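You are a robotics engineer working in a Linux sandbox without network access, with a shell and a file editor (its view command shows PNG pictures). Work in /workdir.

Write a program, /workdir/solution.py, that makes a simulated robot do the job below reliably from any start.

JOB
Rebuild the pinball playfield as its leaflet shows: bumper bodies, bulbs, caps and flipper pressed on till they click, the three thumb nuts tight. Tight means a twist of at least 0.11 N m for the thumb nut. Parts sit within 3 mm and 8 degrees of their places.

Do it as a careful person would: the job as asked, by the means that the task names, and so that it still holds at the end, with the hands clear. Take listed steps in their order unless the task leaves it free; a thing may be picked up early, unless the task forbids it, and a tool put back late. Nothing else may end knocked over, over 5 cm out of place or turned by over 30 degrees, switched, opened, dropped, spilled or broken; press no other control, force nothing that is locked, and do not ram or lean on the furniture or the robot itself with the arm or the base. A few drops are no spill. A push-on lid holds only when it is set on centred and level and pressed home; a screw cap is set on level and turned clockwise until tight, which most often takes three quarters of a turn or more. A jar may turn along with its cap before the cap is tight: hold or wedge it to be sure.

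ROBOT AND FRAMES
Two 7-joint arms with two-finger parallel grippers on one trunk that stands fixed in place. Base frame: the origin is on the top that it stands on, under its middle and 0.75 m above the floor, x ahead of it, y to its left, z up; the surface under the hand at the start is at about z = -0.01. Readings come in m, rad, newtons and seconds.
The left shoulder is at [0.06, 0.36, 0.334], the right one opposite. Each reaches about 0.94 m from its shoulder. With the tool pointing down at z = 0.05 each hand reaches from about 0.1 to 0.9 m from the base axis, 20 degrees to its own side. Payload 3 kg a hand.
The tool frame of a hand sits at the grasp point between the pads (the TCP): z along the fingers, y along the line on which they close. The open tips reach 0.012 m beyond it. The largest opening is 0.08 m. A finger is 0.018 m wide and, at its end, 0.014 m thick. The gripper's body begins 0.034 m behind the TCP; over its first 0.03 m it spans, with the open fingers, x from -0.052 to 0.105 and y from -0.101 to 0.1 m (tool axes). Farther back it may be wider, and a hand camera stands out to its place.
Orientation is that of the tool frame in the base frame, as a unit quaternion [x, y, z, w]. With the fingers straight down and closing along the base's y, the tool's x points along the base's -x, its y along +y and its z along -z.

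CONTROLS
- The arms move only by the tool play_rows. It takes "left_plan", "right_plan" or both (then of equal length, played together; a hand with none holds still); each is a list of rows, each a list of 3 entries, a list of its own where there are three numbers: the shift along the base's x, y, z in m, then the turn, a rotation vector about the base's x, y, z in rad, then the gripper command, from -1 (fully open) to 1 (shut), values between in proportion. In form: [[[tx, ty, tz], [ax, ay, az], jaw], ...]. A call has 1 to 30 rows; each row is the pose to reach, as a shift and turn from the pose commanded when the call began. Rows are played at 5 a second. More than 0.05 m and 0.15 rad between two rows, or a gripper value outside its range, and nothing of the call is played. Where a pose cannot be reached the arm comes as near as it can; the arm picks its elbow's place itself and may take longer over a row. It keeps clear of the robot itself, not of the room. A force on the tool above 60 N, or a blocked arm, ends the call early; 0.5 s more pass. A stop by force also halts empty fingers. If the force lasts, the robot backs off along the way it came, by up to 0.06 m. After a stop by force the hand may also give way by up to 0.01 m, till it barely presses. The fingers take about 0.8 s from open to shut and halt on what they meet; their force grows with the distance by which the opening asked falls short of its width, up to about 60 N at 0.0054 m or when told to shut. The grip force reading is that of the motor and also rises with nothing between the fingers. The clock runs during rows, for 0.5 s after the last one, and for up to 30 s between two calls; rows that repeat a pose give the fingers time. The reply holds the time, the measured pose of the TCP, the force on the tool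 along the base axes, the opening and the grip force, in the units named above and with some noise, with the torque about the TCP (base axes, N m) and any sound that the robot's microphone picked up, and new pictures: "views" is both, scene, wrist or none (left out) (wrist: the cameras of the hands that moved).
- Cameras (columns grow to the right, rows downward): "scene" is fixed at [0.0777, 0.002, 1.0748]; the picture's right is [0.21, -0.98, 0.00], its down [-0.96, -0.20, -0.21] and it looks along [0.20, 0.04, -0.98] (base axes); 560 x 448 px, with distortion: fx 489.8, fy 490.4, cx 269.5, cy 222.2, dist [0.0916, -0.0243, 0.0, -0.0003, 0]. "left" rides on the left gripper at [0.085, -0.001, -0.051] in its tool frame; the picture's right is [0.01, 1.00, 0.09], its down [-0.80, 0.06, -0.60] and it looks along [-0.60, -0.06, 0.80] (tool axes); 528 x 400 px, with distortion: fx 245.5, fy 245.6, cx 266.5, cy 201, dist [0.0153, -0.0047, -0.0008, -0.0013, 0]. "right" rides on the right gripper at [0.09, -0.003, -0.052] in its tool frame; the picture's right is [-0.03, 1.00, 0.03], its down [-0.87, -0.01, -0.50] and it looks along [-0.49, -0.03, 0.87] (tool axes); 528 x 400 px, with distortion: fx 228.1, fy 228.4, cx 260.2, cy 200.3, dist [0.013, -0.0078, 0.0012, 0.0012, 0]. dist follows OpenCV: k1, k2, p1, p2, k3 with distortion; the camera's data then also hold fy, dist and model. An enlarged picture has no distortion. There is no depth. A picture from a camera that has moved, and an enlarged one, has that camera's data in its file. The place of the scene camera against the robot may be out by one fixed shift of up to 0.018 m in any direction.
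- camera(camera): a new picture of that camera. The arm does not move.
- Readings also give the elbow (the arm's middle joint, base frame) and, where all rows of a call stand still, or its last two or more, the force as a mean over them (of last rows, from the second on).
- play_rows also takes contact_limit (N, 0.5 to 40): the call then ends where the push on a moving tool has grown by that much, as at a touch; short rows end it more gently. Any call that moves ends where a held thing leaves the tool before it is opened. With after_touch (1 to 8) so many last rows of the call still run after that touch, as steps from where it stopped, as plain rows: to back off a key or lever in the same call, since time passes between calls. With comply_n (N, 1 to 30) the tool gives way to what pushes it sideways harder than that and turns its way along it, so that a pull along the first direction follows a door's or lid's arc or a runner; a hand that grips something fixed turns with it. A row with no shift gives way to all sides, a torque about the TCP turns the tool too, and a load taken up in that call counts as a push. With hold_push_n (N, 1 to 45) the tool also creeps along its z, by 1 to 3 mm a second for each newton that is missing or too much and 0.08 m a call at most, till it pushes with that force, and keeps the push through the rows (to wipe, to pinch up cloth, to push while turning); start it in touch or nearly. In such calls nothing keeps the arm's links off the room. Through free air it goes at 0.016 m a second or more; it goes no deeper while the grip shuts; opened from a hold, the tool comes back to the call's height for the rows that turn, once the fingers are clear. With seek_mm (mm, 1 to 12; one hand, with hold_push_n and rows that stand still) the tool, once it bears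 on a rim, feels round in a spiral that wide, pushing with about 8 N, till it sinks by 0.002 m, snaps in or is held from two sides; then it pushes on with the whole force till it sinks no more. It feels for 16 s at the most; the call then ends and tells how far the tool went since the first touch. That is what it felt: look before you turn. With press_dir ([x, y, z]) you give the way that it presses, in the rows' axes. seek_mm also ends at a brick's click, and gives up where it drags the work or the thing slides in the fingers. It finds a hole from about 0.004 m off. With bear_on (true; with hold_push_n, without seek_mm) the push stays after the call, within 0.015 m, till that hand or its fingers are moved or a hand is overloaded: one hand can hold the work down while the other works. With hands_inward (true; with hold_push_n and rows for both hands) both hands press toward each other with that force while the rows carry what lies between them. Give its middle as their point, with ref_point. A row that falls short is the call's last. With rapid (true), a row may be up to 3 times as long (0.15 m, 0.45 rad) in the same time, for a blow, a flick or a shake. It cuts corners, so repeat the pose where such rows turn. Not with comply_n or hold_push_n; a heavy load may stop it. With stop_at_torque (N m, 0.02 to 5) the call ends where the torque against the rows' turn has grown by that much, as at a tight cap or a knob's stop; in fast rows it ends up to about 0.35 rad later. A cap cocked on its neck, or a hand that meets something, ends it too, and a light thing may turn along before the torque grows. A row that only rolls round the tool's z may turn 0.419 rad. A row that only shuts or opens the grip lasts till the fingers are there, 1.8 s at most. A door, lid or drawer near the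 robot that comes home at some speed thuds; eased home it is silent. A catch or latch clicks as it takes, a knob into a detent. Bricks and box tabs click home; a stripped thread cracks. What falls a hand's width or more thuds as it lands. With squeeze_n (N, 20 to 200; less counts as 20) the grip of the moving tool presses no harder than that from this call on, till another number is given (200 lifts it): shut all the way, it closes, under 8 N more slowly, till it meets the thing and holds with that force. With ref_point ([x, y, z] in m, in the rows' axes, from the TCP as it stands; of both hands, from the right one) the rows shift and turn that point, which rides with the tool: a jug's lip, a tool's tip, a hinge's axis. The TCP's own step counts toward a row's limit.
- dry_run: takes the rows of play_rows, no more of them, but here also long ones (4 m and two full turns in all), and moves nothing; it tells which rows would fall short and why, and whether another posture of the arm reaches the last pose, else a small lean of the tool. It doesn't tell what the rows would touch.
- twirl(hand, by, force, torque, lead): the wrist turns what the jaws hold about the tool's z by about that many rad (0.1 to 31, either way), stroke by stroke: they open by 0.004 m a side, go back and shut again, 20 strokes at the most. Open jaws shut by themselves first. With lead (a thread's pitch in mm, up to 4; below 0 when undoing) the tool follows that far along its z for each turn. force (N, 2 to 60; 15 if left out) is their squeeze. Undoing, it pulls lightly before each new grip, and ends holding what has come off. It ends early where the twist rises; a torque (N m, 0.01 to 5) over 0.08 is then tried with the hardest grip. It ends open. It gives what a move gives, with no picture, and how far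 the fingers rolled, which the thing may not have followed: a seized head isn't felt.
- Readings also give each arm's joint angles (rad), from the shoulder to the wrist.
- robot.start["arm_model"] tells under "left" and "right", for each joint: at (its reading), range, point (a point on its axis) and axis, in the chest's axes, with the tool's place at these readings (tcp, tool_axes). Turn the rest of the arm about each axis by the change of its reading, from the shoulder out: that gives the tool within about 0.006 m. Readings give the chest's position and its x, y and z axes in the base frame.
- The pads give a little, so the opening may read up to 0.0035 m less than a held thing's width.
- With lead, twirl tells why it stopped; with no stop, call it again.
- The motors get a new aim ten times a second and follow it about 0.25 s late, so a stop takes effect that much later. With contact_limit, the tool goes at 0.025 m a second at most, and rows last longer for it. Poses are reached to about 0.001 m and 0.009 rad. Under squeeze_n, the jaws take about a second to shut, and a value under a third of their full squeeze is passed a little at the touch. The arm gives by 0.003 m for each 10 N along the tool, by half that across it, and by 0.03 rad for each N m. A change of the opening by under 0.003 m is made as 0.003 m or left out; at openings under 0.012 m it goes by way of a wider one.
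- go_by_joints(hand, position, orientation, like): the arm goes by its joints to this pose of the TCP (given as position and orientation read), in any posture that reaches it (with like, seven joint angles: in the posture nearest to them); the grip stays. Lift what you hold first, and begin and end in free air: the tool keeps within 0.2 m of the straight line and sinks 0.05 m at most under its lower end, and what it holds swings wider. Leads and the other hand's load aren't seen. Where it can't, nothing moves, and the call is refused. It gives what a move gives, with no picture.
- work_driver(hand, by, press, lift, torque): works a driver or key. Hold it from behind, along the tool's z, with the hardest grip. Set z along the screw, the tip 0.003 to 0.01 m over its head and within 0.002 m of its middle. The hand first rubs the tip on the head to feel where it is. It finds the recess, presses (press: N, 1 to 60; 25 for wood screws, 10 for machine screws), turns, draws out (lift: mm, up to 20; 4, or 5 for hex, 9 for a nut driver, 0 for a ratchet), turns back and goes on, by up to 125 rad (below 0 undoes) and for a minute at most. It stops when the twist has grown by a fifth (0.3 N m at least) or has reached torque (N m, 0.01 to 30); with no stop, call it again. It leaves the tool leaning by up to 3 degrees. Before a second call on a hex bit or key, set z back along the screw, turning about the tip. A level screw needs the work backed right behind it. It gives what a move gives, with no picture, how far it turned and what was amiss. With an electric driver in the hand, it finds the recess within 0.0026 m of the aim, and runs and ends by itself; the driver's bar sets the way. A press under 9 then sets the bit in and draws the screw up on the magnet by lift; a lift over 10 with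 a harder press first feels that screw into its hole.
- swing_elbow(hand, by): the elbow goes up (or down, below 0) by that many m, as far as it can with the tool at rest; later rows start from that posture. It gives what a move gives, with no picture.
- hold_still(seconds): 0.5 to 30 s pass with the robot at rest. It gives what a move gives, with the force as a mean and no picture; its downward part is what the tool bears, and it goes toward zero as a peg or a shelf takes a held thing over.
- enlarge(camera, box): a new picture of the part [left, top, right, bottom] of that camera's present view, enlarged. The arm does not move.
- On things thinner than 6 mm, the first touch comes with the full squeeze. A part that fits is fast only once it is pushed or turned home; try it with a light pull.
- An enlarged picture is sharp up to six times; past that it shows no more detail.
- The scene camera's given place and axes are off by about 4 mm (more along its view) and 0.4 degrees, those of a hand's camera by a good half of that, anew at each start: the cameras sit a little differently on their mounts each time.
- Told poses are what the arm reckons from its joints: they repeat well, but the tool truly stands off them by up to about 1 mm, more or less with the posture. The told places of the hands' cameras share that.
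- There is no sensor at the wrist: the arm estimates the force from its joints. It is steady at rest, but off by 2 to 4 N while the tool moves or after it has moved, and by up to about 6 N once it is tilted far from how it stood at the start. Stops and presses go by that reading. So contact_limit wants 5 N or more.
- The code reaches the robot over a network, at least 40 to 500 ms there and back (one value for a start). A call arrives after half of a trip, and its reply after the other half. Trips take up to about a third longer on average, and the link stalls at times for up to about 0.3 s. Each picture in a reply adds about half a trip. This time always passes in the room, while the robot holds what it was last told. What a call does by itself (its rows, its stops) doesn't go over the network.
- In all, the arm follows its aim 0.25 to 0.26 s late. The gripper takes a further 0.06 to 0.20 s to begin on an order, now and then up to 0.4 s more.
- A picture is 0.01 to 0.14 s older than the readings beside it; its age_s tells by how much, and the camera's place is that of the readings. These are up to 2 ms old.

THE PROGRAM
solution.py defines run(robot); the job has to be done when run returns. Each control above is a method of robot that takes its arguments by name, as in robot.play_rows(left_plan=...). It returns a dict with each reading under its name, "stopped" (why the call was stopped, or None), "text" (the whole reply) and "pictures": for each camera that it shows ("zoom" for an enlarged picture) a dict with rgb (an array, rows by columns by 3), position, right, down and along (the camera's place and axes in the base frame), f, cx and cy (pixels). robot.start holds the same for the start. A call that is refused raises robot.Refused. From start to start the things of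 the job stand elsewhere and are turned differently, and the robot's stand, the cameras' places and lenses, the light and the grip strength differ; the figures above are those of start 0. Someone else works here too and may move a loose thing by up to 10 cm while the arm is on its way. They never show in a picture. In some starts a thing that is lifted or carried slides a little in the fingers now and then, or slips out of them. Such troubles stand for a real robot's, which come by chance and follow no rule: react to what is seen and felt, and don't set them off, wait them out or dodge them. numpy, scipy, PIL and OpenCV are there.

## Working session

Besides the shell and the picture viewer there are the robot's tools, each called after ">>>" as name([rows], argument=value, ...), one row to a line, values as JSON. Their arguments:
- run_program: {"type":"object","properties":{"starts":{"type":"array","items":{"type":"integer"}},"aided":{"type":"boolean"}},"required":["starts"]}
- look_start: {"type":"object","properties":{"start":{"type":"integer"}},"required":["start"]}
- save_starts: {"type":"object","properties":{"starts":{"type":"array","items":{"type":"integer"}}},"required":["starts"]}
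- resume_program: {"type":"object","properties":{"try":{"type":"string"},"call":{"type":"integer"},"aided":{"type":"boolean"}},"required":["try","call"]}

Start 0 reads:
t: 0.0
left_position: [0.4831, 0.3464, 0.267]
left_orientation: [0.0, 1.0, 0.0, 0.0]
left_force: [0.0, 0.0, 0.0]
left_moment: [0.0, 0.0, 0.0]
left_grip_width: 0.0799
left_grasp_force: 0.0
left_joint angles: [0.012, -0.286, 0.019, 2.564, 0.009, 0.866, 0.026]
left_elbow: [0.05, 0.3581, 0.6599]
right_position: [0.5512, -0.0531, 0.3633]
right_orientation: [0.0, 1.0, 0.0, 0.0]
right_force: [0.0, 0.0, 0.0]
right_moment: [0.0, 0.0, 0.0]
right_grip_width: 0.0799
right_grasp_force: 0.1
right_joint angles: [0.469, 0.073, 0.091, 1.895, -0.007, 1.173, 0.564]
right_elbow: [0.1501, -0.306, 0.6428]
chest position: [-0.0001, -0.0, 0.334]
chest axes: [[1.0, 0.0002, 0.0], [-0.0002, 1.0, 0.0], [0.0, 0.0, 1.0]]
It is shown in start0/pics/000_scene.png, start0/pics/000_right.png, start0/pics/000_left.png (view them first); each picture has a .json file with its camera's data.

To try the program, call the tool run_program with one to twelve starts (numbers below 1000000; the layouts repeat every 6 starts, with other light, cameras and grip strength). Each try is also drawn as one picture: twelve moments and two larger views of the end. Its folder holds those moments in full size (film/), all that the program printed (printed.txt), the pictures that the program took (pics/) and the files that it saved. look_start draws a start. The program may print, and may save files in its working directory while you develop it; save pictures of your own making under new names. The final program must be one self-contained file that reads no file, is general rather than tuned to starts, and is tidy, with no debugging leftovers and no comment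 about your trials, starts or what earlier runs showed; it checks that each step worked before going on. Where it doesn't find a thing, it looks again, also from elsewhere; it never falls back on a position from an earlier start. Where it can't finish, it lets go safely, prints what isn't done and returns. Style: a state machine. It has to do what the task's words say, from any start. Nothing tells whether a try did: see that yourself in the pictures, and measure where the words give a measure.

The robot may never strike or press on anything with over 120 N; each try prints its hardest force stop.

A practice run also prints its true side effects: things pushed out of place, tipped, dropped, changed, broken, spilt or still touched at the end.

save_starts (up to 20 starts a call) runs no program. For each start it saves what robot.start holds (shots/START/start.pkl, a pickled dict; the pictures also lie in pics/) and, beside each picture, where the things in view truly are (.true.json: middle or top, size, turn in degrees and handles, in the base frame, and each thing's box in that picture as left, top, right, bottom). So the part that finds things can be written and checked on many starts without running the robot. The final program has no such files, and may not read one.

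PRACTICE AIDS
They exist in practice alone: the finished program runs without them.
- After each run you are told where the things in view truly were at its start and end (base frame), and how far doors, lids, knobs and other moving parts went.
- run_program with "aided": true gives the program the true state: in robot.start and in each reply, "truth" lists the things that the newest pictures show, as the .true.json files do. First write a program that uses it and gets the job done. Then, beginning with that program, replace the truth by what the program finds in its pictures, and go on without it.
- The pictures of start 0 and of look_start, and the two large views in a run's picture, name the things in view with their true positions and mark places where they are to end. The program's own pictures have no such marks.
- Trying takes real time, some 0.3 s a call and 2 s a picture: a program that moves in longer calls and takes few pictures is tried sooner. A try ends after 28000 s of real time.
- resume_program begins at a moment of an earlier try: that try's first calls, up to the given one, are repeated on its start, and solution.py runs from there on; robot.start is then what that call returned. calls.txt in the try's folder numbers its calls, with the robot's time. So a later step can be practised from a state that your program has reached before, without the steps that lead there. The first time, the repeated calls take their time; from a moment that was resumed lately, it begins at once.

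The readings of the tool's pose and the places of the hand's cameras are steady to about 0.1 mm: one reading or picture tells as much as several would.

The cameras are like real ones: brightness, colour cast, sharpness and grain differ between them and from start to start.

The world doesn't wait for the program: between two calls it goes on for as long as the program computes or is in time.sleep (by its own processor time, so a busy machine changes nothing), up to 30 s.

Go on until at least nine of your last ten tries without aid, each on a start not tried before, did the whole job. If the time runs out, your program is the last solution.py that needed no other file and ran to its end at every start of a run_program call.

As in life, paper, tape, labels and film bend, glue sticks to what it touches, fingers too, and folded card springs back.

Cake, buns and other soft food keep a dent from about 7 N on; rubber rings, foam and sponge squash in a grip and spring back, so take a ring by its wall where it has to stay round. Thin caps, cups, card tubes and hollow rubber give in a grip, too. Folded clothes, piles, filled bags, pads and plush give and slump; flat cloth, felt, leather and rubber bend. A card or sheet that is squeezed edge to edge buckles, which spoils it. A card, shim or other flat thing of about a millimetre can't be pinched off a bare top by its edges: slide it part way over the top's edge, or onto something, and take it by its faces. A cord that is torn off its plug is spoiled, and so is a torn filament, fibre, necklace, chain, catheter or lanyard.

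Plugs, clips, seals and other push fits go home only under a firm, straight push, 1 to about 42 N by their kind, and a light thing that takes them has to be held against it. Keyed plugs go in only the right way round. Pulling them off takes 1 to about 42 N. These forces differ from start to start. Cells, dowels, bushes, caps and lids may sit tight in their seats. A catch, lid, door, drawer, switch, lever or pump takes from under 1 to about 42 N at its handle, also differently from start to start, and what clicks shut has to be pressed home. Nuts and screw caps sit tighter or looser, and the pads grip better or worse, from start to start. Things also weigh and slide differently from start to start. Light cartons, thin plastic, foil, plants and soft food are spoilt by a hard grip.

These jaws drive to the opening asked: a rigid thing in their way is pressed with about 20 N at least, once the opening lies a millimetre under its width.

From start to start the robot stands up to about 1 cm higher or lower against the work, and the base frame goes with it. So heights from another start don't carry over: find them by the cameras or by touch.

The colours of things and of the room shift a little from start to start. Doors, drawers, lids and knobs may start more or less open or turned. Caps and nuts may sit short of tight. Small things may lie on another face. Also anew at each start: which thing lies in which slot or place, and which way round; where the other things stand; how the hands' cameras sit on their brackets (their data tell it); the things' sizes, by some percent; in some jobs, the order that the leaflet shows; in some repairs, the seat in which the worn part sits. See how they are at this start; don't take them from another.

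```bash
cd /workdir && ls -laR . | head -50 && for f in start0/pics/*.json; do echo $f; cat $f; echo; done; nproc; free -g; python3 -c "import cv2,scipy,numpy;print(cv2.__version__,scipy.__version__,numpy.__version__)"
```

```text
.:
total 16
drwxr-xr-x  4 agent agent 4096 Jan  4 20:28 .
drwxr-xr-x 22 root  root  4096 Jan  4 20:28 ..
drwxr-xr-x  2 agent agent 4096 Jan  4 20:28 pics
drwxr-xr-x  3 agent agent 4096 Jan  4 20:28 start0

./pics:
total 8
drwxr-xr-x 2 agent agent 4096 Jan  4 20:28 .
drwxr-xr-x 4 agent agent 4096 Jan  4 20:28 ..

./start0:
total 12
drwxr-xr-x 3 agent agent 4096 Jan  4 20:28 .
drwxr-xr-x 4 agent agent 4096 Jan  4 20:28 ..
drwxr-xr-x 2 agent agent 4096 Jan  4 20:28 pics

./start0/pics:
total 1004
drwxr-xr-x 2 agent agent   4096 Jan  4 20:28 .
drwxr-xr-x 3 agent agent   4096 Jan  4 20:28 ..
-rw-r--r-- 1 agent agent    276 Jan  1  1970 000_left.json
-rw-r--r-- 1 agent agent 301189 Jan  1  1970 000_left.png
-rw-r--r-- 1 agent agent    278 Jan  1  1970 000_right.json
-rw-r--r-- 1 agent agent 329639 Jan  1  1970 000_right.png
-rw-r--r-- 1 agent agent    273 Jan  1  1970 000_scene.json
-rw-r--r-- 1 agent agent 370194 Jan  1  1970 000_scene.png
start0/pics/000_left.json
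{"position": [0.3976, 0.3448, 0.319], "right": [-0.012, 0.9961, -0.0867], "down": [0.7964, 0.062, 0.6015], "along": [0.6045, -0.0619, -0.7942], "f": 245.5, "cx": 266.5, "cy": 201.0, "fy": 245.6, "dist": [0.0153, -0.0047, -0.0008, -0.0013, 0], "model": "radial", "age_s": 0.03}
start0/pics/000_right.json
{"position": [0.4611, -0.0552, 0.4152], "right": [0.0266, 0.9994, -0.0254], "down": [0.8682, -0.0105, 0.4963], "along": [0.4957, -0.0352, -0.8678], "f": 228.1, "cx": 260.2, "cy": 200.3, "fy": 228.4, "dist": [0.013, -0.0078, 0.0012, 0.0012, 0], "model": "radial", "age_s": 0.046}
start0/pics/000_scene.json
{"position": [0.0777, 0.002, 1.0748], "right": [0.2089, -0.9779, 0.0], "down": [-0.9562, -0.2043, -0.2094], "along": [0.2048, 0.0438, -0.9778], "f": 489.8, "cx": 269.5, "cy": 222.2, "fy": 490.4, "dist": [0.0916, -0.0243, 0.0, -0.0003, 0], "model": "radial", "age_s": 0.036}
2
               total        used        free      shared  buff/cache   available
Mem:               3           0           3           0           0           3
Swap:              0           0           0
4.12.0 1.16.1 2.3.5
```

View /workdir/start0/pics/000_scene.png

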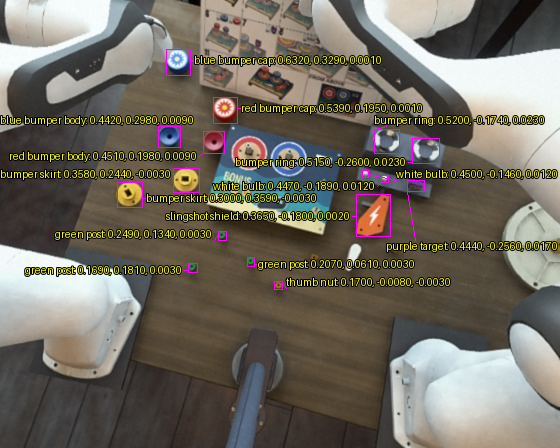

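View /workdir/start0/pics/000_right.png

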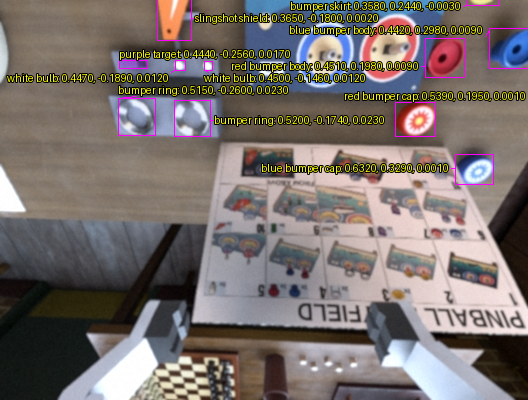

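View /workdir/start0/pics/000_left.png

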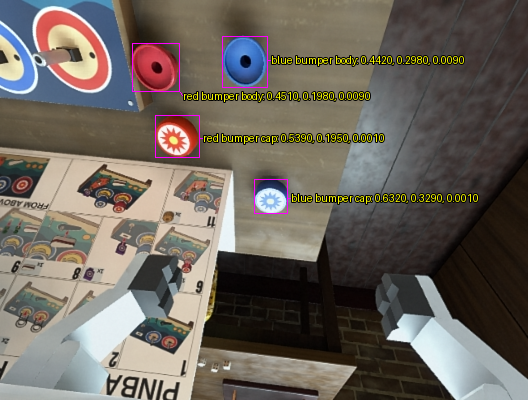

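>>> save_starts(starts=[0,1,2,3,4,5,6,7,8,9,10,11])

```text
shots/0: start.pkl, pics/000_scene.true.json, pics/000_right.true.json, pics/000_left.true.json
shots/1: start.pkl, pics/000_scene.true.json, pics/000_right.true.json, pics/000_left.true.json
shots/2: start.pkl, pics/000_scene.true.json, pics/000_right.true.json, pics/000_left.true.json
shots/3: start.pkl, pics/000_scene.true.json, pics/000_right.true.json, pics/000_left.true.json
shots/4: start.pkl, pics/000_scene.true.json, pics/000_right.true.json, pics/000_left.true.json
shots/5: start.pkl, pics/000_scene.true.json, pics/000_right.true.json, pics/000_left.true.json
shots/6: start.pkl, pics/000_scene.true.json, pics/000_right.true.json, pics/000_left.true.json
shots/7: start.pkl, pics/000_scene.true.json, pics/000_right.true.json, pics/000_left.true.json
shots/8: start.pkl, pics/000_scene.true.json, pics/000_right.true.json, pics/000_left.true.json
shots/9: start.pkl, pics/000_scene.true.json, pics/000_right.true.json, pics/000_left.true.json
shots/10: start.pkl, pics/000_scene.true.json, pics/000_right.true.json, pics/000_left.true.json
shots/11: start.pkl, pics/000_scene.true.json, pics/000_right.true.json, pics/000_left.true.json
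```

```bash
cd /workdir && ls shots/0/pics && cat shots/0/pics/000_scene.true.json; echo; python3 -c "
import pickle
s=pickle.load(open('shots/0/start.pkl','rb'))
for k,v in s.items():
    if k=='pictures':
        for c,p in v.items(): print(c,{a:(b if a!='rgb' else b.shape) for a,b in p.items()})
    else: print(k,':',v)
"
```

```text
000_left.json
000_left.png
000_left.true.json
000_right.json
000_right.png
000_right.true.json
000_scene.json
000_scene.png
000_scene.true.json
{"time_s": 0.0, "things": [{"name": "bumper skirt", "centre": [0.358, 0.244, -0.003], "size": [0.055, 0.055, 0.013], "yaw": -80.0, "tilt": 0, "foot_top_z": [-0.01, 0.004], "box": [173, 168, 199, 192]}, {"name": "bumper ring", "centre": [0.52, -0.174, 0.023], "size": [0.053, 0.053, 0.057], "yaw": -93.0, "tilt": 0, "foot_top_z": [-0.006, 0.052], "box": [374, 129, 399, 153]}, {"name": "bumper skirt", "centre": [0.3, 0.359, -0.003], "size": [0.055, 0.055, 0.013], "yaw": -139.0, "tilt": 0, "foot_top_z": [-0.01, 0.004], "box": [117, 182, 142, 207]}, {"name": "bumper ring", "centre": [0.515, -0.26, 0.023], "size": [0.053, 0.053, 0.057], "yaw": -93.0, "tilt": 0, "foot_top_z": [-0.006, 0.052], "box": [412, 138, 439, 163]}, {"name": "green post", "centre": [0.169, 0.181, 0.003], "size": [0.015, 0.015, 0.025], "yaw": 95.0, "tilt": 0, "foot_top_z": [-0.01, 0.015], "box": [188, 263, 197, 272]}, {"name": "green post", "centre": [0.249, 0.134, 0.003], "size": [0.015, 0.015, 0.025], "yaw": 88.0, "tilt": 0, "foot_top_z": [-0.01, 0.015], "box": [218, 231, 226, 240]}, {"name": "green post", "centre": [0.207, 0.061, 0.003], "size": [0.015, 0.015, 0.025], "yaw": 57.0, "tilt": 0, "foot_top_z": [-0.01, 0.015], "box": [247, 257, 254, 266]}, {"name": "slingshot shield", "centre": [0.365, -0.18, 0.002], "size": [0.054, 0.101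, 0.004], "yaw": -93.0, "tilt": 0, "foot_top_z": [0.0, 0.004], "box": [356, 194, 390, 236]}, {"name": "purple target", "centre": [0.444, -0.256, 0.017], "size": [0.027, 0.01, 0.042], "yaw": -93.0, "tilt": 0, "foot_top_z": [-0.003, 0.038], "box": [407, 180, 424, 191]}, {"name": "red bumper body", "centre": [0.451, 0.198, 0.009], "size": [0.045, 0.045, 0.037], "yaw": 68.0, "tilt": 0, "foot_top_z": [-0.01, 0.027], "box": [203, 131, 224, 153]}, {"name": "white bulb", "centre": [0.45, -0.146, 0.012], "size": [0.011, 0.011, 0.024], "yaw": 87.0, "tilt": 0, "foot_top_z": [0.0, 0.024], "box": [362, 170, 368, 177]}, {"name": "red bumper cap", "centre": [0.539, 0.195, 0.001], "size": [0.053, 0.053, 0.022], "yaw": 77.0, "tilt": 0, "foot_top_z": [-0.01, 0.012], "box": [213, 97, 237, 123]}, {"name": "blue bumper body", "centre": [0.442, 0.298, 0.009], "size": [0.045, 0.045, 0.037], "yaw": 66.0, "tilt": 0, "foot_top_z": [-0.01, 0.027], "box": [158, 126, 180, 147]}, {"name": "white bulb", "centre": [0.447, -0.189, 0.012], "size": [0.011, 0.011, 0.024], "yaw": 87.0, "tilt": 0, "foot_top_z": [0.0, 0.024], "box": [381, 175, 388, 182]}, {"name": "blue bumper cap", "centre": [0.632, 0.329, 0.001], "size": [0.053, 0.053, 0.022], "yaw": 63.0, "tilt": 0, "foot_top_z": [-0.01, 0.012], "box": [166, 49, 190, 75]}, {"name": "thumb nut", "centre": [0.17, -0.008, -0.003], "size": [0.017, 0.017, 0.012], "yaw": 115.0, "tilt": 0, "foot_top_z": [-0.01, 0.003], "box": [274, 281, 282, 289]}]}
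stopped : None
text : t: 0.0
left_position: [0.4831, 0.3464, 0.267]
left_orientation: [0.0, 1.0, 0.0, 0.0]
left_force: [0.0, 0.0, 0.0]
left_moment: [0.0, 0.0, 0.0]
left_grip_width: 0.0799
left_grasp_force: 0.0
left_joint angles: [0.012, -0.286, 0.019, 2.564, 0.009, 0.866, 0.026]
left_elbow: [0.05, 0.3581, 0.6599]
right_position: [0.5512, -0.0531, 0.3633]
right_orientation: [0.0, 1.0, 0.0, 0.0]
right_force: [0.0, 0.0, 0.0]
right_moment: [0.0, 0.0, 0.0]
right_grip_width: 0.0799
right_grasp_force: 0.1
right_joint angles: [0.469, 0.073, 0.091, 1.895, -0.007, 1.173, 0.564]
right_elbow: [0.1501, -0.306, 0.6428]
chest position: [-0.0001, -0.0, 0.334]
chest axes: [[1.0, 0.0002, 0.0], [-0.0002, 1.0, 0.0], [0.0, 0.0, 1.0]]
t : 0.0
left_position : [0.4831, 0.3464, 0.267]
left_orientation : [0.0, 1.0, 0.0, 0.0]
left_force : [0.0, 0.0, 0.0]
left_moment : [0.0, 0.0, 0.0]
left_grip_width : 0.0799
left_grasp_force : 0.0
left_joint angles : [0.012, -0.286, 0.019, 2.564, 0.009, 0.866, 0.026]
left_elbow : [0.05, 0.3581, 0.6599]
right_position : [0.5512, -0.0531, 0.3633]
right_orientation : [0.0, 1.0, 0.0, 0.0]
right_force : [0.0, 0.0, 0.0]
right_moment : [0.0, 0.0, 0.0]
right_grip_width : 0.0799
right_grasp_force : 0.1
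right_joint angles : [0.469, 0.073, 0.091, 1.895, -0.007, 1.173, 0.564]
right_elbow : [0.1501, -0.306, 0.6428]
chest position : [-0.0001, -0.0, 0.334]
chest axes : [[1.0, 0.0002, 0.0], [-0.0002, 1.0, 0.0], [0.0, 0.0, 1.0]]
scene {'position': array([0.0777, 0.002 , 1.0748]), 'right': array([ 0.2089, -0.9779,  0.    ]), 'down': array([-0.9562, -0.2043, -0.2094]), 'along': array([ 0.2048,  0.0438, -0.9778]), 'f': 489.8, 'cx': 269.5, 'cy': 222.2, 'fy': 490.4, 'dist': array([ 0.0916, -0.0243,  0.    , -0.0003,  0.    ]), 'model': 'radial', 'age_s': 0.036, 'rgb': (448, 560, 3)}
right {'position': array([ 0.4611, -0.0552,  0.4152]), 'right': array([ 0.0266,  0.9994, -0.0254]), 'down': array([ 0.8682, -0.0105,  0.4963]), 'along': array([ 0.4957, -0.0352, -0.8678]), 'f': 228.1, 'cx': 260.2, 'cy': 200.3, 'fy': 228.4, 'dist': array([ 0.013 , -0.0078,  0.0012,  0.0012,  0.    ]), 'model': 'radial', 'age_s': 0.046, 'rgb': (400, 528, 3)}
left {'position': array([0.3976, 0.3448, 0.319 ]), 'right': array([-0.012 ,  0.9961, -0.0867]), 'down': array([0.7964, 0.062 , 0.6015]), 'along': array([ 0.6045, -0.0619, -0.7942]), 'f': 245.5, 'cx': 266.5, 'cy': 201.0, 'fy': 245.6, 'dist': array([ 0.0153, -0.0047, -0.0008, -0.0013,  0.    ]), 'model': 'radial', 'age_s': 0.03, 'rgb': (400, 528, 3)}
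arm_model : {'left': {'at': [0.01239, -0.28641, 0.0199, 2.56354, 0.0082, 0.86516, 0.02618], 'range': [[-2.86234, 2.86234], [-1.72788, 1.72788], [-2.86234, 2.86234], [0.10472, 3.03687], [-2.86234, 2.86234], [-0.57596, 3.12414], [-3.64774, 2.07694]], 'point': [[0.06, 0.36, 0.0], [0.06, 0.36, 0.0], [-0.0292, 0.3611, 0.3032], [0.0499, 0.3585, 0.3265], [0.3954, 0.3486, 0.14], [0.3954, 0.3486, 0.14], [0.4833, 0.3462, 0.0329]], 'axis': [[0.0, 0.0, -1.0], [0.0124, 0.9999, 0.0], [0.2824, -0.0035, -0.9593], [0.0316, 0.9995, 0.0056], [-0.7604, 0.0204, 0.6491], [0.0263, 0.9997, -0.0006], [0.0008, 0.0005, 1.0]], 'slides': [False, False, False, False, False, False, False], 'tcp': [0.4832, 0.3462, -0.0671], 'tool_axes': [[-1.0, 0.0002, 0.0008], [0.0002, 1.0, -0.0005], [-0.0008, -0.0005, -1.0]]}, 'right': {'at': [0.46949, 0.0733, 0.09146, 1.89578, -0.00733, 1.17338, 0.56357], 'range': [[-2.86234, 2.86234], [-1.72788, 1.72788], [-2.86234, 2.86234], [0.10472, 3.03687], [-2.86234, 2.86234], [-0.57596, 3.12414], [-3.64774, 2.07694]], 'point': [[0.06, -0.36, 0.0], [0.06, -0.36, 0.0], [0.0807, -0.3495, 0.3152], [0.1503, -0.3057, 0.3092], [0.4769, -0.1001, 0.2364], [0.4769, -0.1001, 0.2364], [0.5512, -0.0531, 0.1293]], 'axis': [[0.0, 0.0, 1.0], [-0.4525, 0.8918, 0.0], [0.0653, 0.0332, 0.9973], [-0.5318, 0.8468, 0.0067], [0.7793, 0.4925, -0.3876], [-0.5342, 0.8453, 0.0], [-0.0004, -0.0003, -1.0]], 'slides': [False, False, False, False, False, False, False], 'tcp': [0.5512, -0.0531, 0.0293], 'tool_axes': [[-1.0, 0.0, 0.0004], [0.0, 1.0, -0.0003], [-0.0004, -0.0003, -1.0]]}}
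```

```bash
cd /workdir && python3 -c "
import pickle,numpy as np,cv2
ims=[pickle.load(open(f'shots/{i}/start.pkl','rb'))['pictures']['scene']['rgb'] for i in range(12)]
print([i.shape for i in ims])
for k in range(2):
  m=np.vstack([np.hstack(ims[6*k:6*k+3]),np.hstack(ims[6*k+3:6*k+6])])
  cv2.imwrite(f'/tmp/m{k}.png',m[...,::-1])
"
```

```text
[(448, 560, 3), (448, 560, 3), (448, 560, 3), (448, 560, 3), (448, 560, 3), (448, 560, 3), (448, 560, 3), (448, 560, 3), (448, 560, 3), (448, 560, 3), (448, 560, 3), (448, 560, 3)]
```

View /tmp/m0.png

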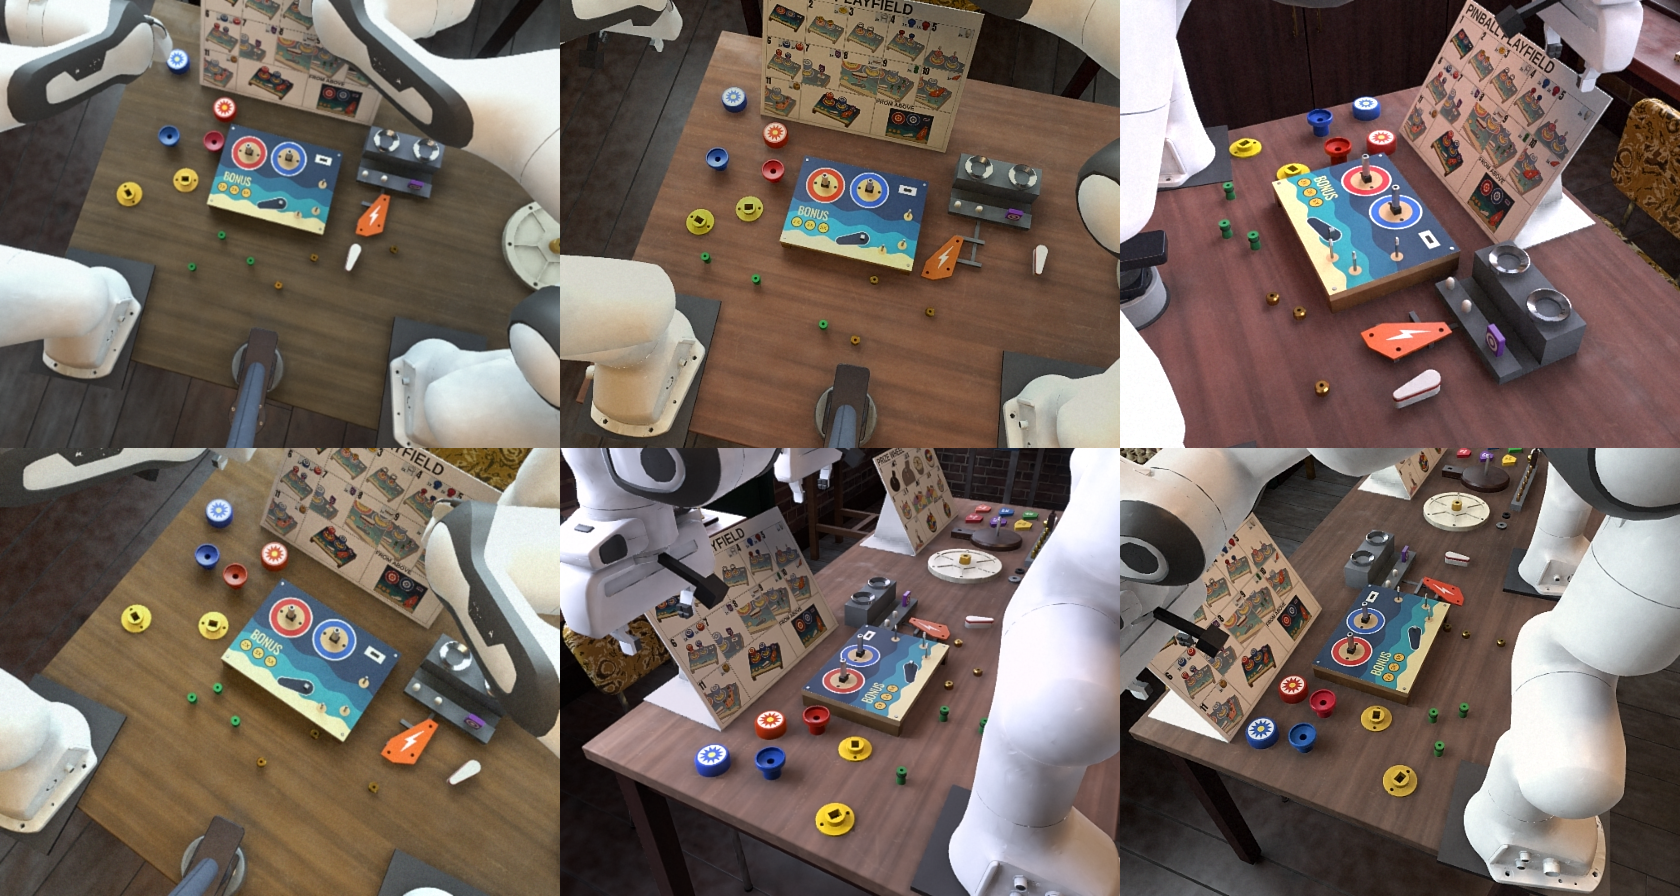

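View /tmp/m1.png

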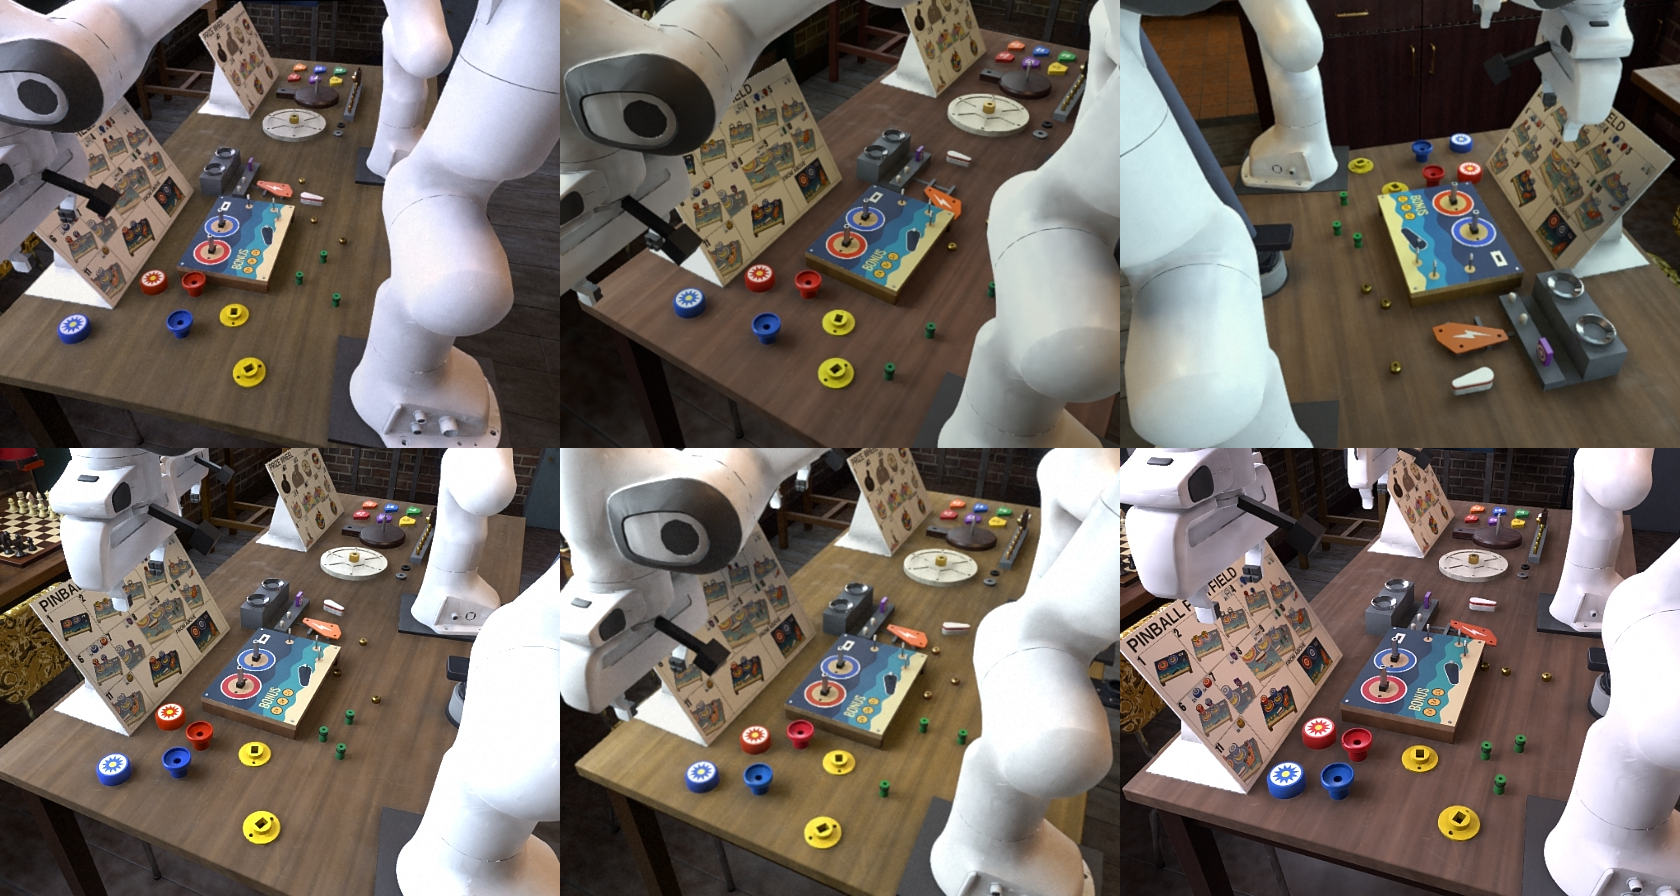

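>>> look_start(start=1)

```text
t: 0.0
left_position: [0.5014, 0.4474, 0.2777]
left_orientation: [-0.001, 1.0, 0.0, 0.0]
left_force: [0.0, 0.0, 0.0]
left_moment: [0.0, 0.0, 0.0]
left_grip_width: 0.08
left_grasp_force: 0.2
left_joint angles: [-0.206, -0.222, 0.01, 2.47, 0.003, 0.895, -0.197]
left_elbow: [0.071, 0.361, 0.6599]
right_position: [0.624, 0.0087, 0.3738]
right_orientation: [-0.001, 1.0, 0.0, 0.0]
right_force: [0.0, 0.0, 0.0]
right_moment: [0.0, 0.0, 0.0]
right_grip_width: 0.08
right_grasp_force: 0.1
right_joint angles: [0.52, 0.377, 0.072, 1.449, -0.028, 1.316, 0.593]
right_elbow: [0.225, -0.259, 0.5971]
chest position: [0.0, -0.0001, 0.3339]
chest axes: [[1.0, 0.0005, 0.0], [-0.0005, 1.0, 0.0], [0.0, 0.0, 1.0]]
pictures: runs/002_start1/pics/000_scene.png, runs/002_start1/pics/000_right.png, runs/002_start1/pics/000_left.png
```

```bash
cd /workdir && python3 -c "
import json,pickle,glob
for i in range(12):
    T={}
    for c in ['scene','left','right']:
        for t in json.load(open(f'shots/{i}/pics/000_{c}.true.json'))['things']:
            T[(t['name'],tuple(t['centre']))]=t
    s=pickle.load(open(f'shots/{i}/start.pkl','rb'))
    print('==',i,s['left_position'],s['right_position'],s['pictures']['scene']['position'], s['pictures']['left']['f'],s['pictures']['right']['f'])
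    if i in (0,2,4,6):
      for k,t in sorted(T.items()): print('  ',{a:b for a,b in t.items() if a!='box'})
"
```

```text
== 0 [0.4831, 0.3464, 0.267] [0.5512, -0.0531, 0.3633] [0.0777 0.002  1.0748] 245.5 228.1
   {'name': 'blue bumper body', 'centre': [0.442, 0.298, 0.009], 'size': [0.045, 0.045, 0.037], 'yaw': 66.0, 'tilt': 0, 'foot_top_z': [-0.01, 0.027]}
   {'name': 'blue bumper cap', 'centre': [0.632, 0.329, 0.001], 'size': [0.053, 0.053, 0.022], 'yaw': 63.0, 'tilt': 0, 'foot_top_z': [-0.01, 0.012]}
   {'name': 'bumper ring', 'centre': [0.515, -0.26, 0.023], 'size': [0.053, 0.053, 0.057], 'yaw': -93.0, 'tilt': 0, 'foot_top_z': [-0.006, 0.052]}
   {'name': 'bumper ring', 'centre': [0.52, -0.174, 0.023], 'size': [0.053, 0.053, 0.057], 'yaw': -93.0, 'tilt': 0, 'foot_top_z': [-0.006, 0.052]}
   {'name': 'bumper skirt', 'centre': [0.3, 0.359, -0.003], 'size': [0.055, 0.055, 0.013], 'yaw': -139.0, 'tilt': 0, 'foot_top_z': [-0.01, 0.004]}
   {'name': 'bumper skirt', 'centre': [0.358, 0.244, -0.003], 'size': [0.055, 0.055, 0.013], 'yaw': -80.0, 'tilt': 0, 'foot_top_z': [-0.01, 0.004]}
   {'name': 'green post', 'centre': [0.169, 0.181, 0.003], 'size': [0.015, 0.015, 0.025], 'yaw': 95.0, 'tilt': 0, 'foot_top_z': [-0.01, 0.015]}
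   {'name': 'green post', 'centre': [0.207, 0.061, 0.003], 'size': [0.015, 0.015, 0.025], 'yaw': 57.0, 'tilt': 0, 'foot_top_z': [-0.01, 0.015]}
   {'name': 'green post', 'centre': [0.249, 0.134, 0.003], 'size': [0.015, 0.015, 0.025], 'yaw': 88.0, 'tilt': 0, 'foot_top_z': [-0.01, 0.015]}
   {'name': 'purple target', 'centre': [0.444, -0.256, 0.017], 'size': [0.027, 0.01, 0.042], 'yaw': -93.0, 'tilt': 0, 'foot_top_z': [-0.003, 0.038]}
   {'name': 'red bumper body', 'centre': [0.451, 0.198, 0.009], 'size': [0.045, 0.045, 0.037], 'yaw': 68.0, 'tilt': 0, 'foot_top_z': [-0.01, 0.027]}
   {'name': 'red bumper cap', 'centre': [0.539, 0.195, 0.001], 'size': [0.053, 0.053, 0.022], 'yaw': 77.0, 'tilt': 0, 'foot_top_z': [-0.01, 0.012]}
   {'name': 'slingshot shield', 'centre': [0.365, -0.18, 0.002], 'size': [0.054, 0.101, 0.004], 'yaw': -93.0, 'tilt': 0, 'foot_top_z': [0.0, 0.004]}
   {'name': 'thumb nut', 'centre': [0.17, -0.008, -0.003], 'size': [0.017, 0.017, 0.012], 'yaw': 115.0, 'tilt': 0, 'foot_top_z': [-0.01, 0.003]}
   {'name': 'white bulb', 'centre': [0.447, -0.189, 0.012], 'size': [0.011, 0.011, 0.024], 'yaw': 87.0, 'tilt': 0, 'foot_top_z': [0.0, 0.024]}
   {'name': 'white bulb', 'centre': [0.45, -0.146, 0.012], 'size': [0.011, 0.011, 0.024], 'yaw': 87.0, 'tilt': 0, 'foot_top_z': [0.0, 0.024]}
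== 1 [0.5014, 0.4474, 0.2777] [0.624, 0.0087, 0.3738] [-0.0161  0.0095  1.0086] 262.8 230.2
== 2 [0.4116, 0.4392, 0.3528] [0.6332, -0.0023, 0.2985] [ 0.2231 -0.6659  0.6888] 248.6 215.5
   {'name': 'blue bumper body', 'centre': [0.339, 0.378, 0.019], 'size': [0.049, 0.049, 0.041], 'yaw': 91.0, 'tilt': 0, 'foot_top_z': [-0.002, 0.039]}
   {'name': 'blue bumper cap', 'centre': [0.443, 0.428, 0.01], 'size': [0.059, 0.059, 0.024], 'yaw': 77.0, 'tilt': 0, 'foot_top_z': [-0.002, 0.022]}
   {'name': 'bumper ring', 'centre': [0.534, -0.114, 0.034], 'size': [0.059, 0.059, 0.063], 'yaw': -79.0, 'tilt': 0, 'foot_top_z': [0.002, 0.065]}
   {'name': 'bumper ring', 'centre': [0.551, -0.206, 0.034], 'size': [0.059, 0.059, 0.063], 'yaw': -79.0, 'tilt': 0, 'foot_top_z': [0.002, 0.065]}
   {'name': 'bumper skirt', 'centre': [0.188, 0.357, 0.006], 'size': [0.061, 0.061, 0.015], 'yaw': -146.0, 'tilt': 0, 'foot_top_z': [-0.002, 0.013]}
   {'name': 'bumper skirt', 'centre': [0.267, 0.252, 0.006], 'size': [0.061, 0.061, 0.015], 'yaw': -59.0, 'tilt': 0, 'foot_top_z': [-0.002, 0.013]}
   {'name': 'green post', 'centre': [0.141, 0.115, 0.012], 'size': [0.017, 0.017, 0.027], 'yaw': 96.0, 'tilt': 0, 'foot_top_z': [-0.002, 0.025]}
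   {'name': 'green post', 'centre': [0.152, 0.214, 0.012], 'size': [0.017, 0.017, 0.027], 'yaw': 69.0, 'tilt': 0, 'foot_top_z': [-0.002, 0.025]}
   {'name': 'green post', 'centre': [0.184, 0.076, 0.012], 'size': [0.017, 0.017, 0.027], 'yaw': 74.0, 'tilt': 0, 'foot_top_z': [-0.002, 0.025]}
   {'name': 'purple target', 'centre': [0.474, -0.221, 0.028], 'size': [0.029, 0.01, 0.046], 'yaw': -79.0, 'tilt': 0, 'foot_top_z': [0.005, 0.051]}
   {'name': 'red bumper body', 'centre': [0.355, 0.27, 0.019], 'size': [0.049, 0.049, 0.041], 'yaw': 117.0, 'tilt': 0, 'foot_top_z': [-0.002, 0.039]}
   {'name': 'red bumper cap', 'centre': [0.444, 0.297, 0.01], 'size': [0.059, 0.059, 0.024], 'yaw': 95.0, 'tilt': 0, 'foot_top_z': [-0.002, 0.022]}
   {'name': 'slingshot shield', 'centre': [0.37, -0.163, 0.011], 'size': [0.06, 0.111, 0.004], 'yaw': -76.0, 'tilt': 0, 'foot_top_z': [0.009, 0.013]}
   {'name': 'thumb nut', 'centre': [0.233, -0.085, 0.005], 'size': [0.019, 0.019, 0.014], 'yaw': 126.0, 'tilt': 0, 'foot_top_z': [-0.002, 0.012]}
   {'name': 'white bulb', 'centre': [0.452, -0.102, 0.022], 'size': [0.013, 0.012, 0.026], 'yaw': 101.0, 'tilt': 0, 'foot_top_z': [0.008, 0.035]}
   {'name': 'white bulb', 'centre': [0.461, -0.149, 0.022], 'size': [0.013, 0.012, 0.026], 'yaw': 101.0, 'tilt': 0, 'foot_top_z': [0.008, 0.035]}
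== 3 [0.4851, 0.2524, 0.3673] [0.4943, -0.1853, 0.3303] [ 0.0606 -0.0786  1.0593] 223.3 222.0
== 4 [0.5138, 0.4327, 0.291] [0.5765, -0.0637, 0.3201] [0.0643 0.8292 0.6295] 226.8 251.3
   {'name': 'blue bumper body', 'centre': [0.43, 0.36, 0.011], 'size': [0.047, 0.047, 0.039], 'yaw': 104.0, 'tilt': 0, 'foot_top_z': [-0.009, 0.03]}
   {'name': 'blue bumper cap', 'centre': [0.528, 0.384, 0.003], 'size': [0.056, 0.056, 0.023], 'yaw': 108.0, 'tilt': 0, 'foot_top_z': [-0.009, 0.014]}
   {'name': 'bumper ring', 'centre': [0.504, -0.248, 0.025], 'size': [0.056, 0.056, 0.06], 'yaw': -91.0, 'tilt': 0, 'foot_top_z': [-0.005, 0.055]}
   {'name': 'bumper ring', 'centre': [0.506, -0.158, 0.025], 'size': [0.056, 0.056, 0.06], 'yaw': -91.0, 'tilt': 0, 'foot_top_z': [-0.005, 0.055]}
   {'name': 'bumper skirt', 'centre': [0.295, 0.397, -0.002], 'size': [0.058, 0.058, 0.014], 'yaw': -126.0, 'tilt': 0, 'foot_top_z': [-0.009, 0.005]}
   {'name': 'bumper skirt', 'centre': [0.331, 0.252, -0.002], 'size': [0.058, 0.058, 0.014], 'yaw': -63.0, 'tilt': 0, 'foot_top_z': [-0.009, 0.005]}
   {'name': 'green post', 'centre': [0.146, 0.111, 0.004], 'size': [0.016, 0.016, 0.026], 'yaw': 114.0, 'tilt': 0, 'foot_top_z': [-0.009, 0.017]}
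   {'name': 'green post', 'centre': [0.219, 0.109, 0.004], 'size': [0.016, 0.016, 0.026], 'yaw': 54.0, 'tilt': 0, 'foot_top_z': [-0.009, 0.017]}
   {'name': 'green post', 'centre': [0.235, 0.284, 0.004], 'size': [0.016, 0.016, 0.026], 'yaw': 109.0, 'tilt': 0, 'foot_top_z': [-0.009, 0.017]}
   {'name': 'purple target', 'centre': [0.429, -0.246, 0.02], 'size': [0.028, 0.01, 0.043], 'yaw': -91.0, 'tilt': 0, 'foot_top_z': [-0.002, 0.041]}
   {'name': 'red bumper body', 'centre': [0.415, 0.236, 0.011], 'size': [0.047, 0.047, 0.039], 'yaw': 84.0, 'tilt': 0, 'foot_top_z': [-0.009, 0.03]}
   {'name': 'red bumper cap', 'centre': [0.491, 0.27, 0.003], 'size': [0.056, 0.056, 0.023], 'yaw': 97.0, 'tilt': 0, 'foot_top_z': [-0.009, 0.014]}
   {'name': 'slingshot shield', 'centre': [0.344, -0.17, 0.003], 'size': [0.057, 0.106, 0.004], 'yaw': -91.0, 'tilt': 0, 'foot_top_z': [0.001, 0.005]}
   {'name': 'thumb nut', 'centre': [0.198, -0.056, -0.002], 'size': [0.018, 0.018, 0.013], 'yaw': 120.0, 'tilt': 0, 'foot_top_z': [-0.009, 0.004]}
   {'name': 'white bulb', 'centre': [0.431, -0.176, 0.014], 'size': [0.012, 0.012, 0.025], 'yaw': 89.0, 'tilt': 0, 'foot_top_z': [0.001, 0.026]}
   {'name': 'white bulb', 'centre': [0.432, -0.132, 0.014], 'size': [0.012, 0.012, 0.025], 'yaw': 89.0, 'tilt': 0, 'foot_top_z': [0.001, 0.026]}
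== 5 [0.5524, 0.419, 0.3052] [0.6503, -0.1391, 0.3326] [0.143  0.7175 0.7647] 252.7 256.2
== 6 [0.5364, 0.4041, 0.2978] [0.6687, -0.1348, 0.3211] [0.1645 0.8063 0.6847] 234.0 274.1
   {'name': 'blue bumper body', 'centre': [0.442, 0.298, 0.009], 'size': [0.045, 0.045, 0.037], 'yaw': 66.0, 'tilt': 0, 'foot_top_z': [-0.01, 0.027]}
   {'name': 'blue bumper cap', 'centre': [0.633, 0.329, 0.001], 'size': [0.053, 0.053, 0.022], 'yaw': 63.0, 'tilt': 0, 'foot_top_z': [-0.01, 0.012]}
   {'name': 'bumper ring', 'centre': [0.515, -0.26, 0.023], 'size': [0.053, 0.053, 0.057], 'yaw': -93.0, 'tilt': 0, 'foot_top_z': [-0.006, 0.052]}
   {'name': 'bumper ring', 'centre': [0.52, -0.174, 0.023], 'size': [0.053, 0.053, 0.057], 'yaw': -93.0, 'tilt': 0, 'foot_top_z': [-0.006, 0.052]}
   {'name': 'bumper skirt', 'centre': [0.3, 0.359, -0.003], 'size': [0.055, 0.055, 0.013], 'yaw': -139.0, 'tilt': 0, 'foot_top_z': [-0.01, 0.004]}
   {'name': 'bumper skirt', 'centre': [0.358, 0.244, -0.003], 'size': [0.055, 0.055, 0.013], 'yaw': -80.0, 'tilt': 0, 'foot_top_z': [-0.01, 0.004]}
   {'name': 'green post', 'centre': [0.169, 0.181, 0.003], 'size': [0.015, 0.015, 0.025], 'yaw': 95.0, 'tilt': 0, 'foot_top_z': [-0.01, 0.015]}
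   {'name': 'green post', 'centre': [0.207, 0.061, 0.003], 'size': [0.015, 0.015, 0.025], 'yaw': 57.0, 'tilt': 0, 'foot_top_z': [-0.01, 0.015]}
   {'name': 'green post', 'centre': [0.249, 0.134, 0.003], 'size': [0.015, 0.015, 0.025], 'yaw': 88.0, 'tilt': 0, 'foot_top_z': [-0.01, 0.015]}
   {'name': 'purple target', 'centre': [0.444, -0.256, 0.017], 'size': [0.027, 0.01, 0.042], 'yaw': -93.0, 'tilt': 0, 'foot_top_z': [-0.003, 0.038]}
   {'name': 'red bumper body', 'centre': [0.451, 0.198, 0.009], 'size': [0.045, 0.045, 0.037], 'yaw': 68.0, 'tilt': 0, 'foot_top_z': [-0.01, 0.027]}
   {'name': 'red bumper cap', 'centre': [0.54, 0.195, 0.001], 'size': [0.053, 0.053, 0.022], 'yaw': 77.0, 'tilt': 0, 'foot_top_z': [-0.01, 0.012]}
   {'name': 'slingshot shield', 'centre': [0.365, -0.18, 0.002], 'size': [0.054, 0.101, 0.004], 'yaw': -93.0, 'tilt': 0, 'foot_top_z': [0.0, 0.004]}
   {'name': 'thumb nut', 'centre': [0.17, -0.008, -0.003], 'size': [0.017, 0.017, 0.012], 'yaw': 115.0, 'tilt': 0, 'foot_top_z': [-0.01, 0.003]}
   {'name': 'white bulb', 'centre': [0.447, -0.189, 0.012], 'size': [0.011, 0.011, 0.024], 'yaw': 87.0, 'tilt': 0, 'foot_top_z': [0.0, 0.024]}
   {'name': 'white bulb', 'centre': [0.45, -0.146, 0.012], 'size': [0.011, 0.011, 0.024], 'yaw': 87.0, 'tilt': 0, 'foot_top_z': [0.0, 0.024]}
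== 7 [0.4678, 0.5202, 0.2919] [0.6337, 0.0019, 0.3711] [0.0563 0.7995 0.7094] 264.8 254.1
== 8 [0.4741, 0.4759, 0.3154] [0.48, -0.0696, 0.3652] [ 0.2333 -0.6868  0.7207] 218.7 253.8
== 9 [0.5048, 0.2674, 0.3502] [0.6476, -0.2101, 0.2777] [0.2171 0.7597 0.647 ] 220.6 217.7
== 10 [0.4665, 0.4908, 0.3047] [0.5356, 0.0117, 0.3714] [0.0693 0.8473 0.7074] 243.9 268.2
== 11 [0.5084, 0.3908, 0.3767] [0.5002, -0.1174, 0.3328] [0.2152 0.8261 0.6304] 259.0 235.6
```

View /workdir/runs/002_start1/pics/000_scene.png

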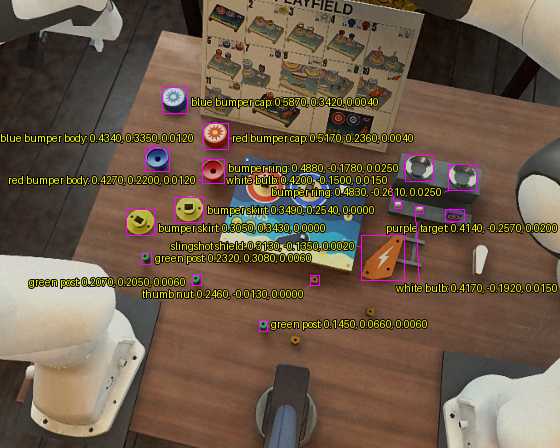

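```bash
cd /workdir && cat > solution.py <<'EOF'
import numpy as np, cv2, time
from scipy.spatial.transform import Rotation as R
def run(robot):
    s=robot.start
    # tilt the right hand so that its camera faces the leaflet
    r=robot.play_rows(right_plan=[[[-0.1*(i+1)/6,0.13*(i+1)/6,-0.06*(i+1)/6],[0,0,0],-1] for i in range(6)],views='both')
    print(r['text'])
    p=r['pictures']['right']
    for y in range(130,400,90):
        for x in range(20,480,120):
            t=time.time()
            z=robot.enlarge(camera='right',box=[x,y,x+132,min(400,y+100)])
            q=z['pictures']['zoom']
            print(x,y,q['rgb'].shape,{k:v for k,v in q.items() if k!='rgb'},time.time()-t)
    print(z['text'], z.keys())
EOF
```

```text
(no output)
```

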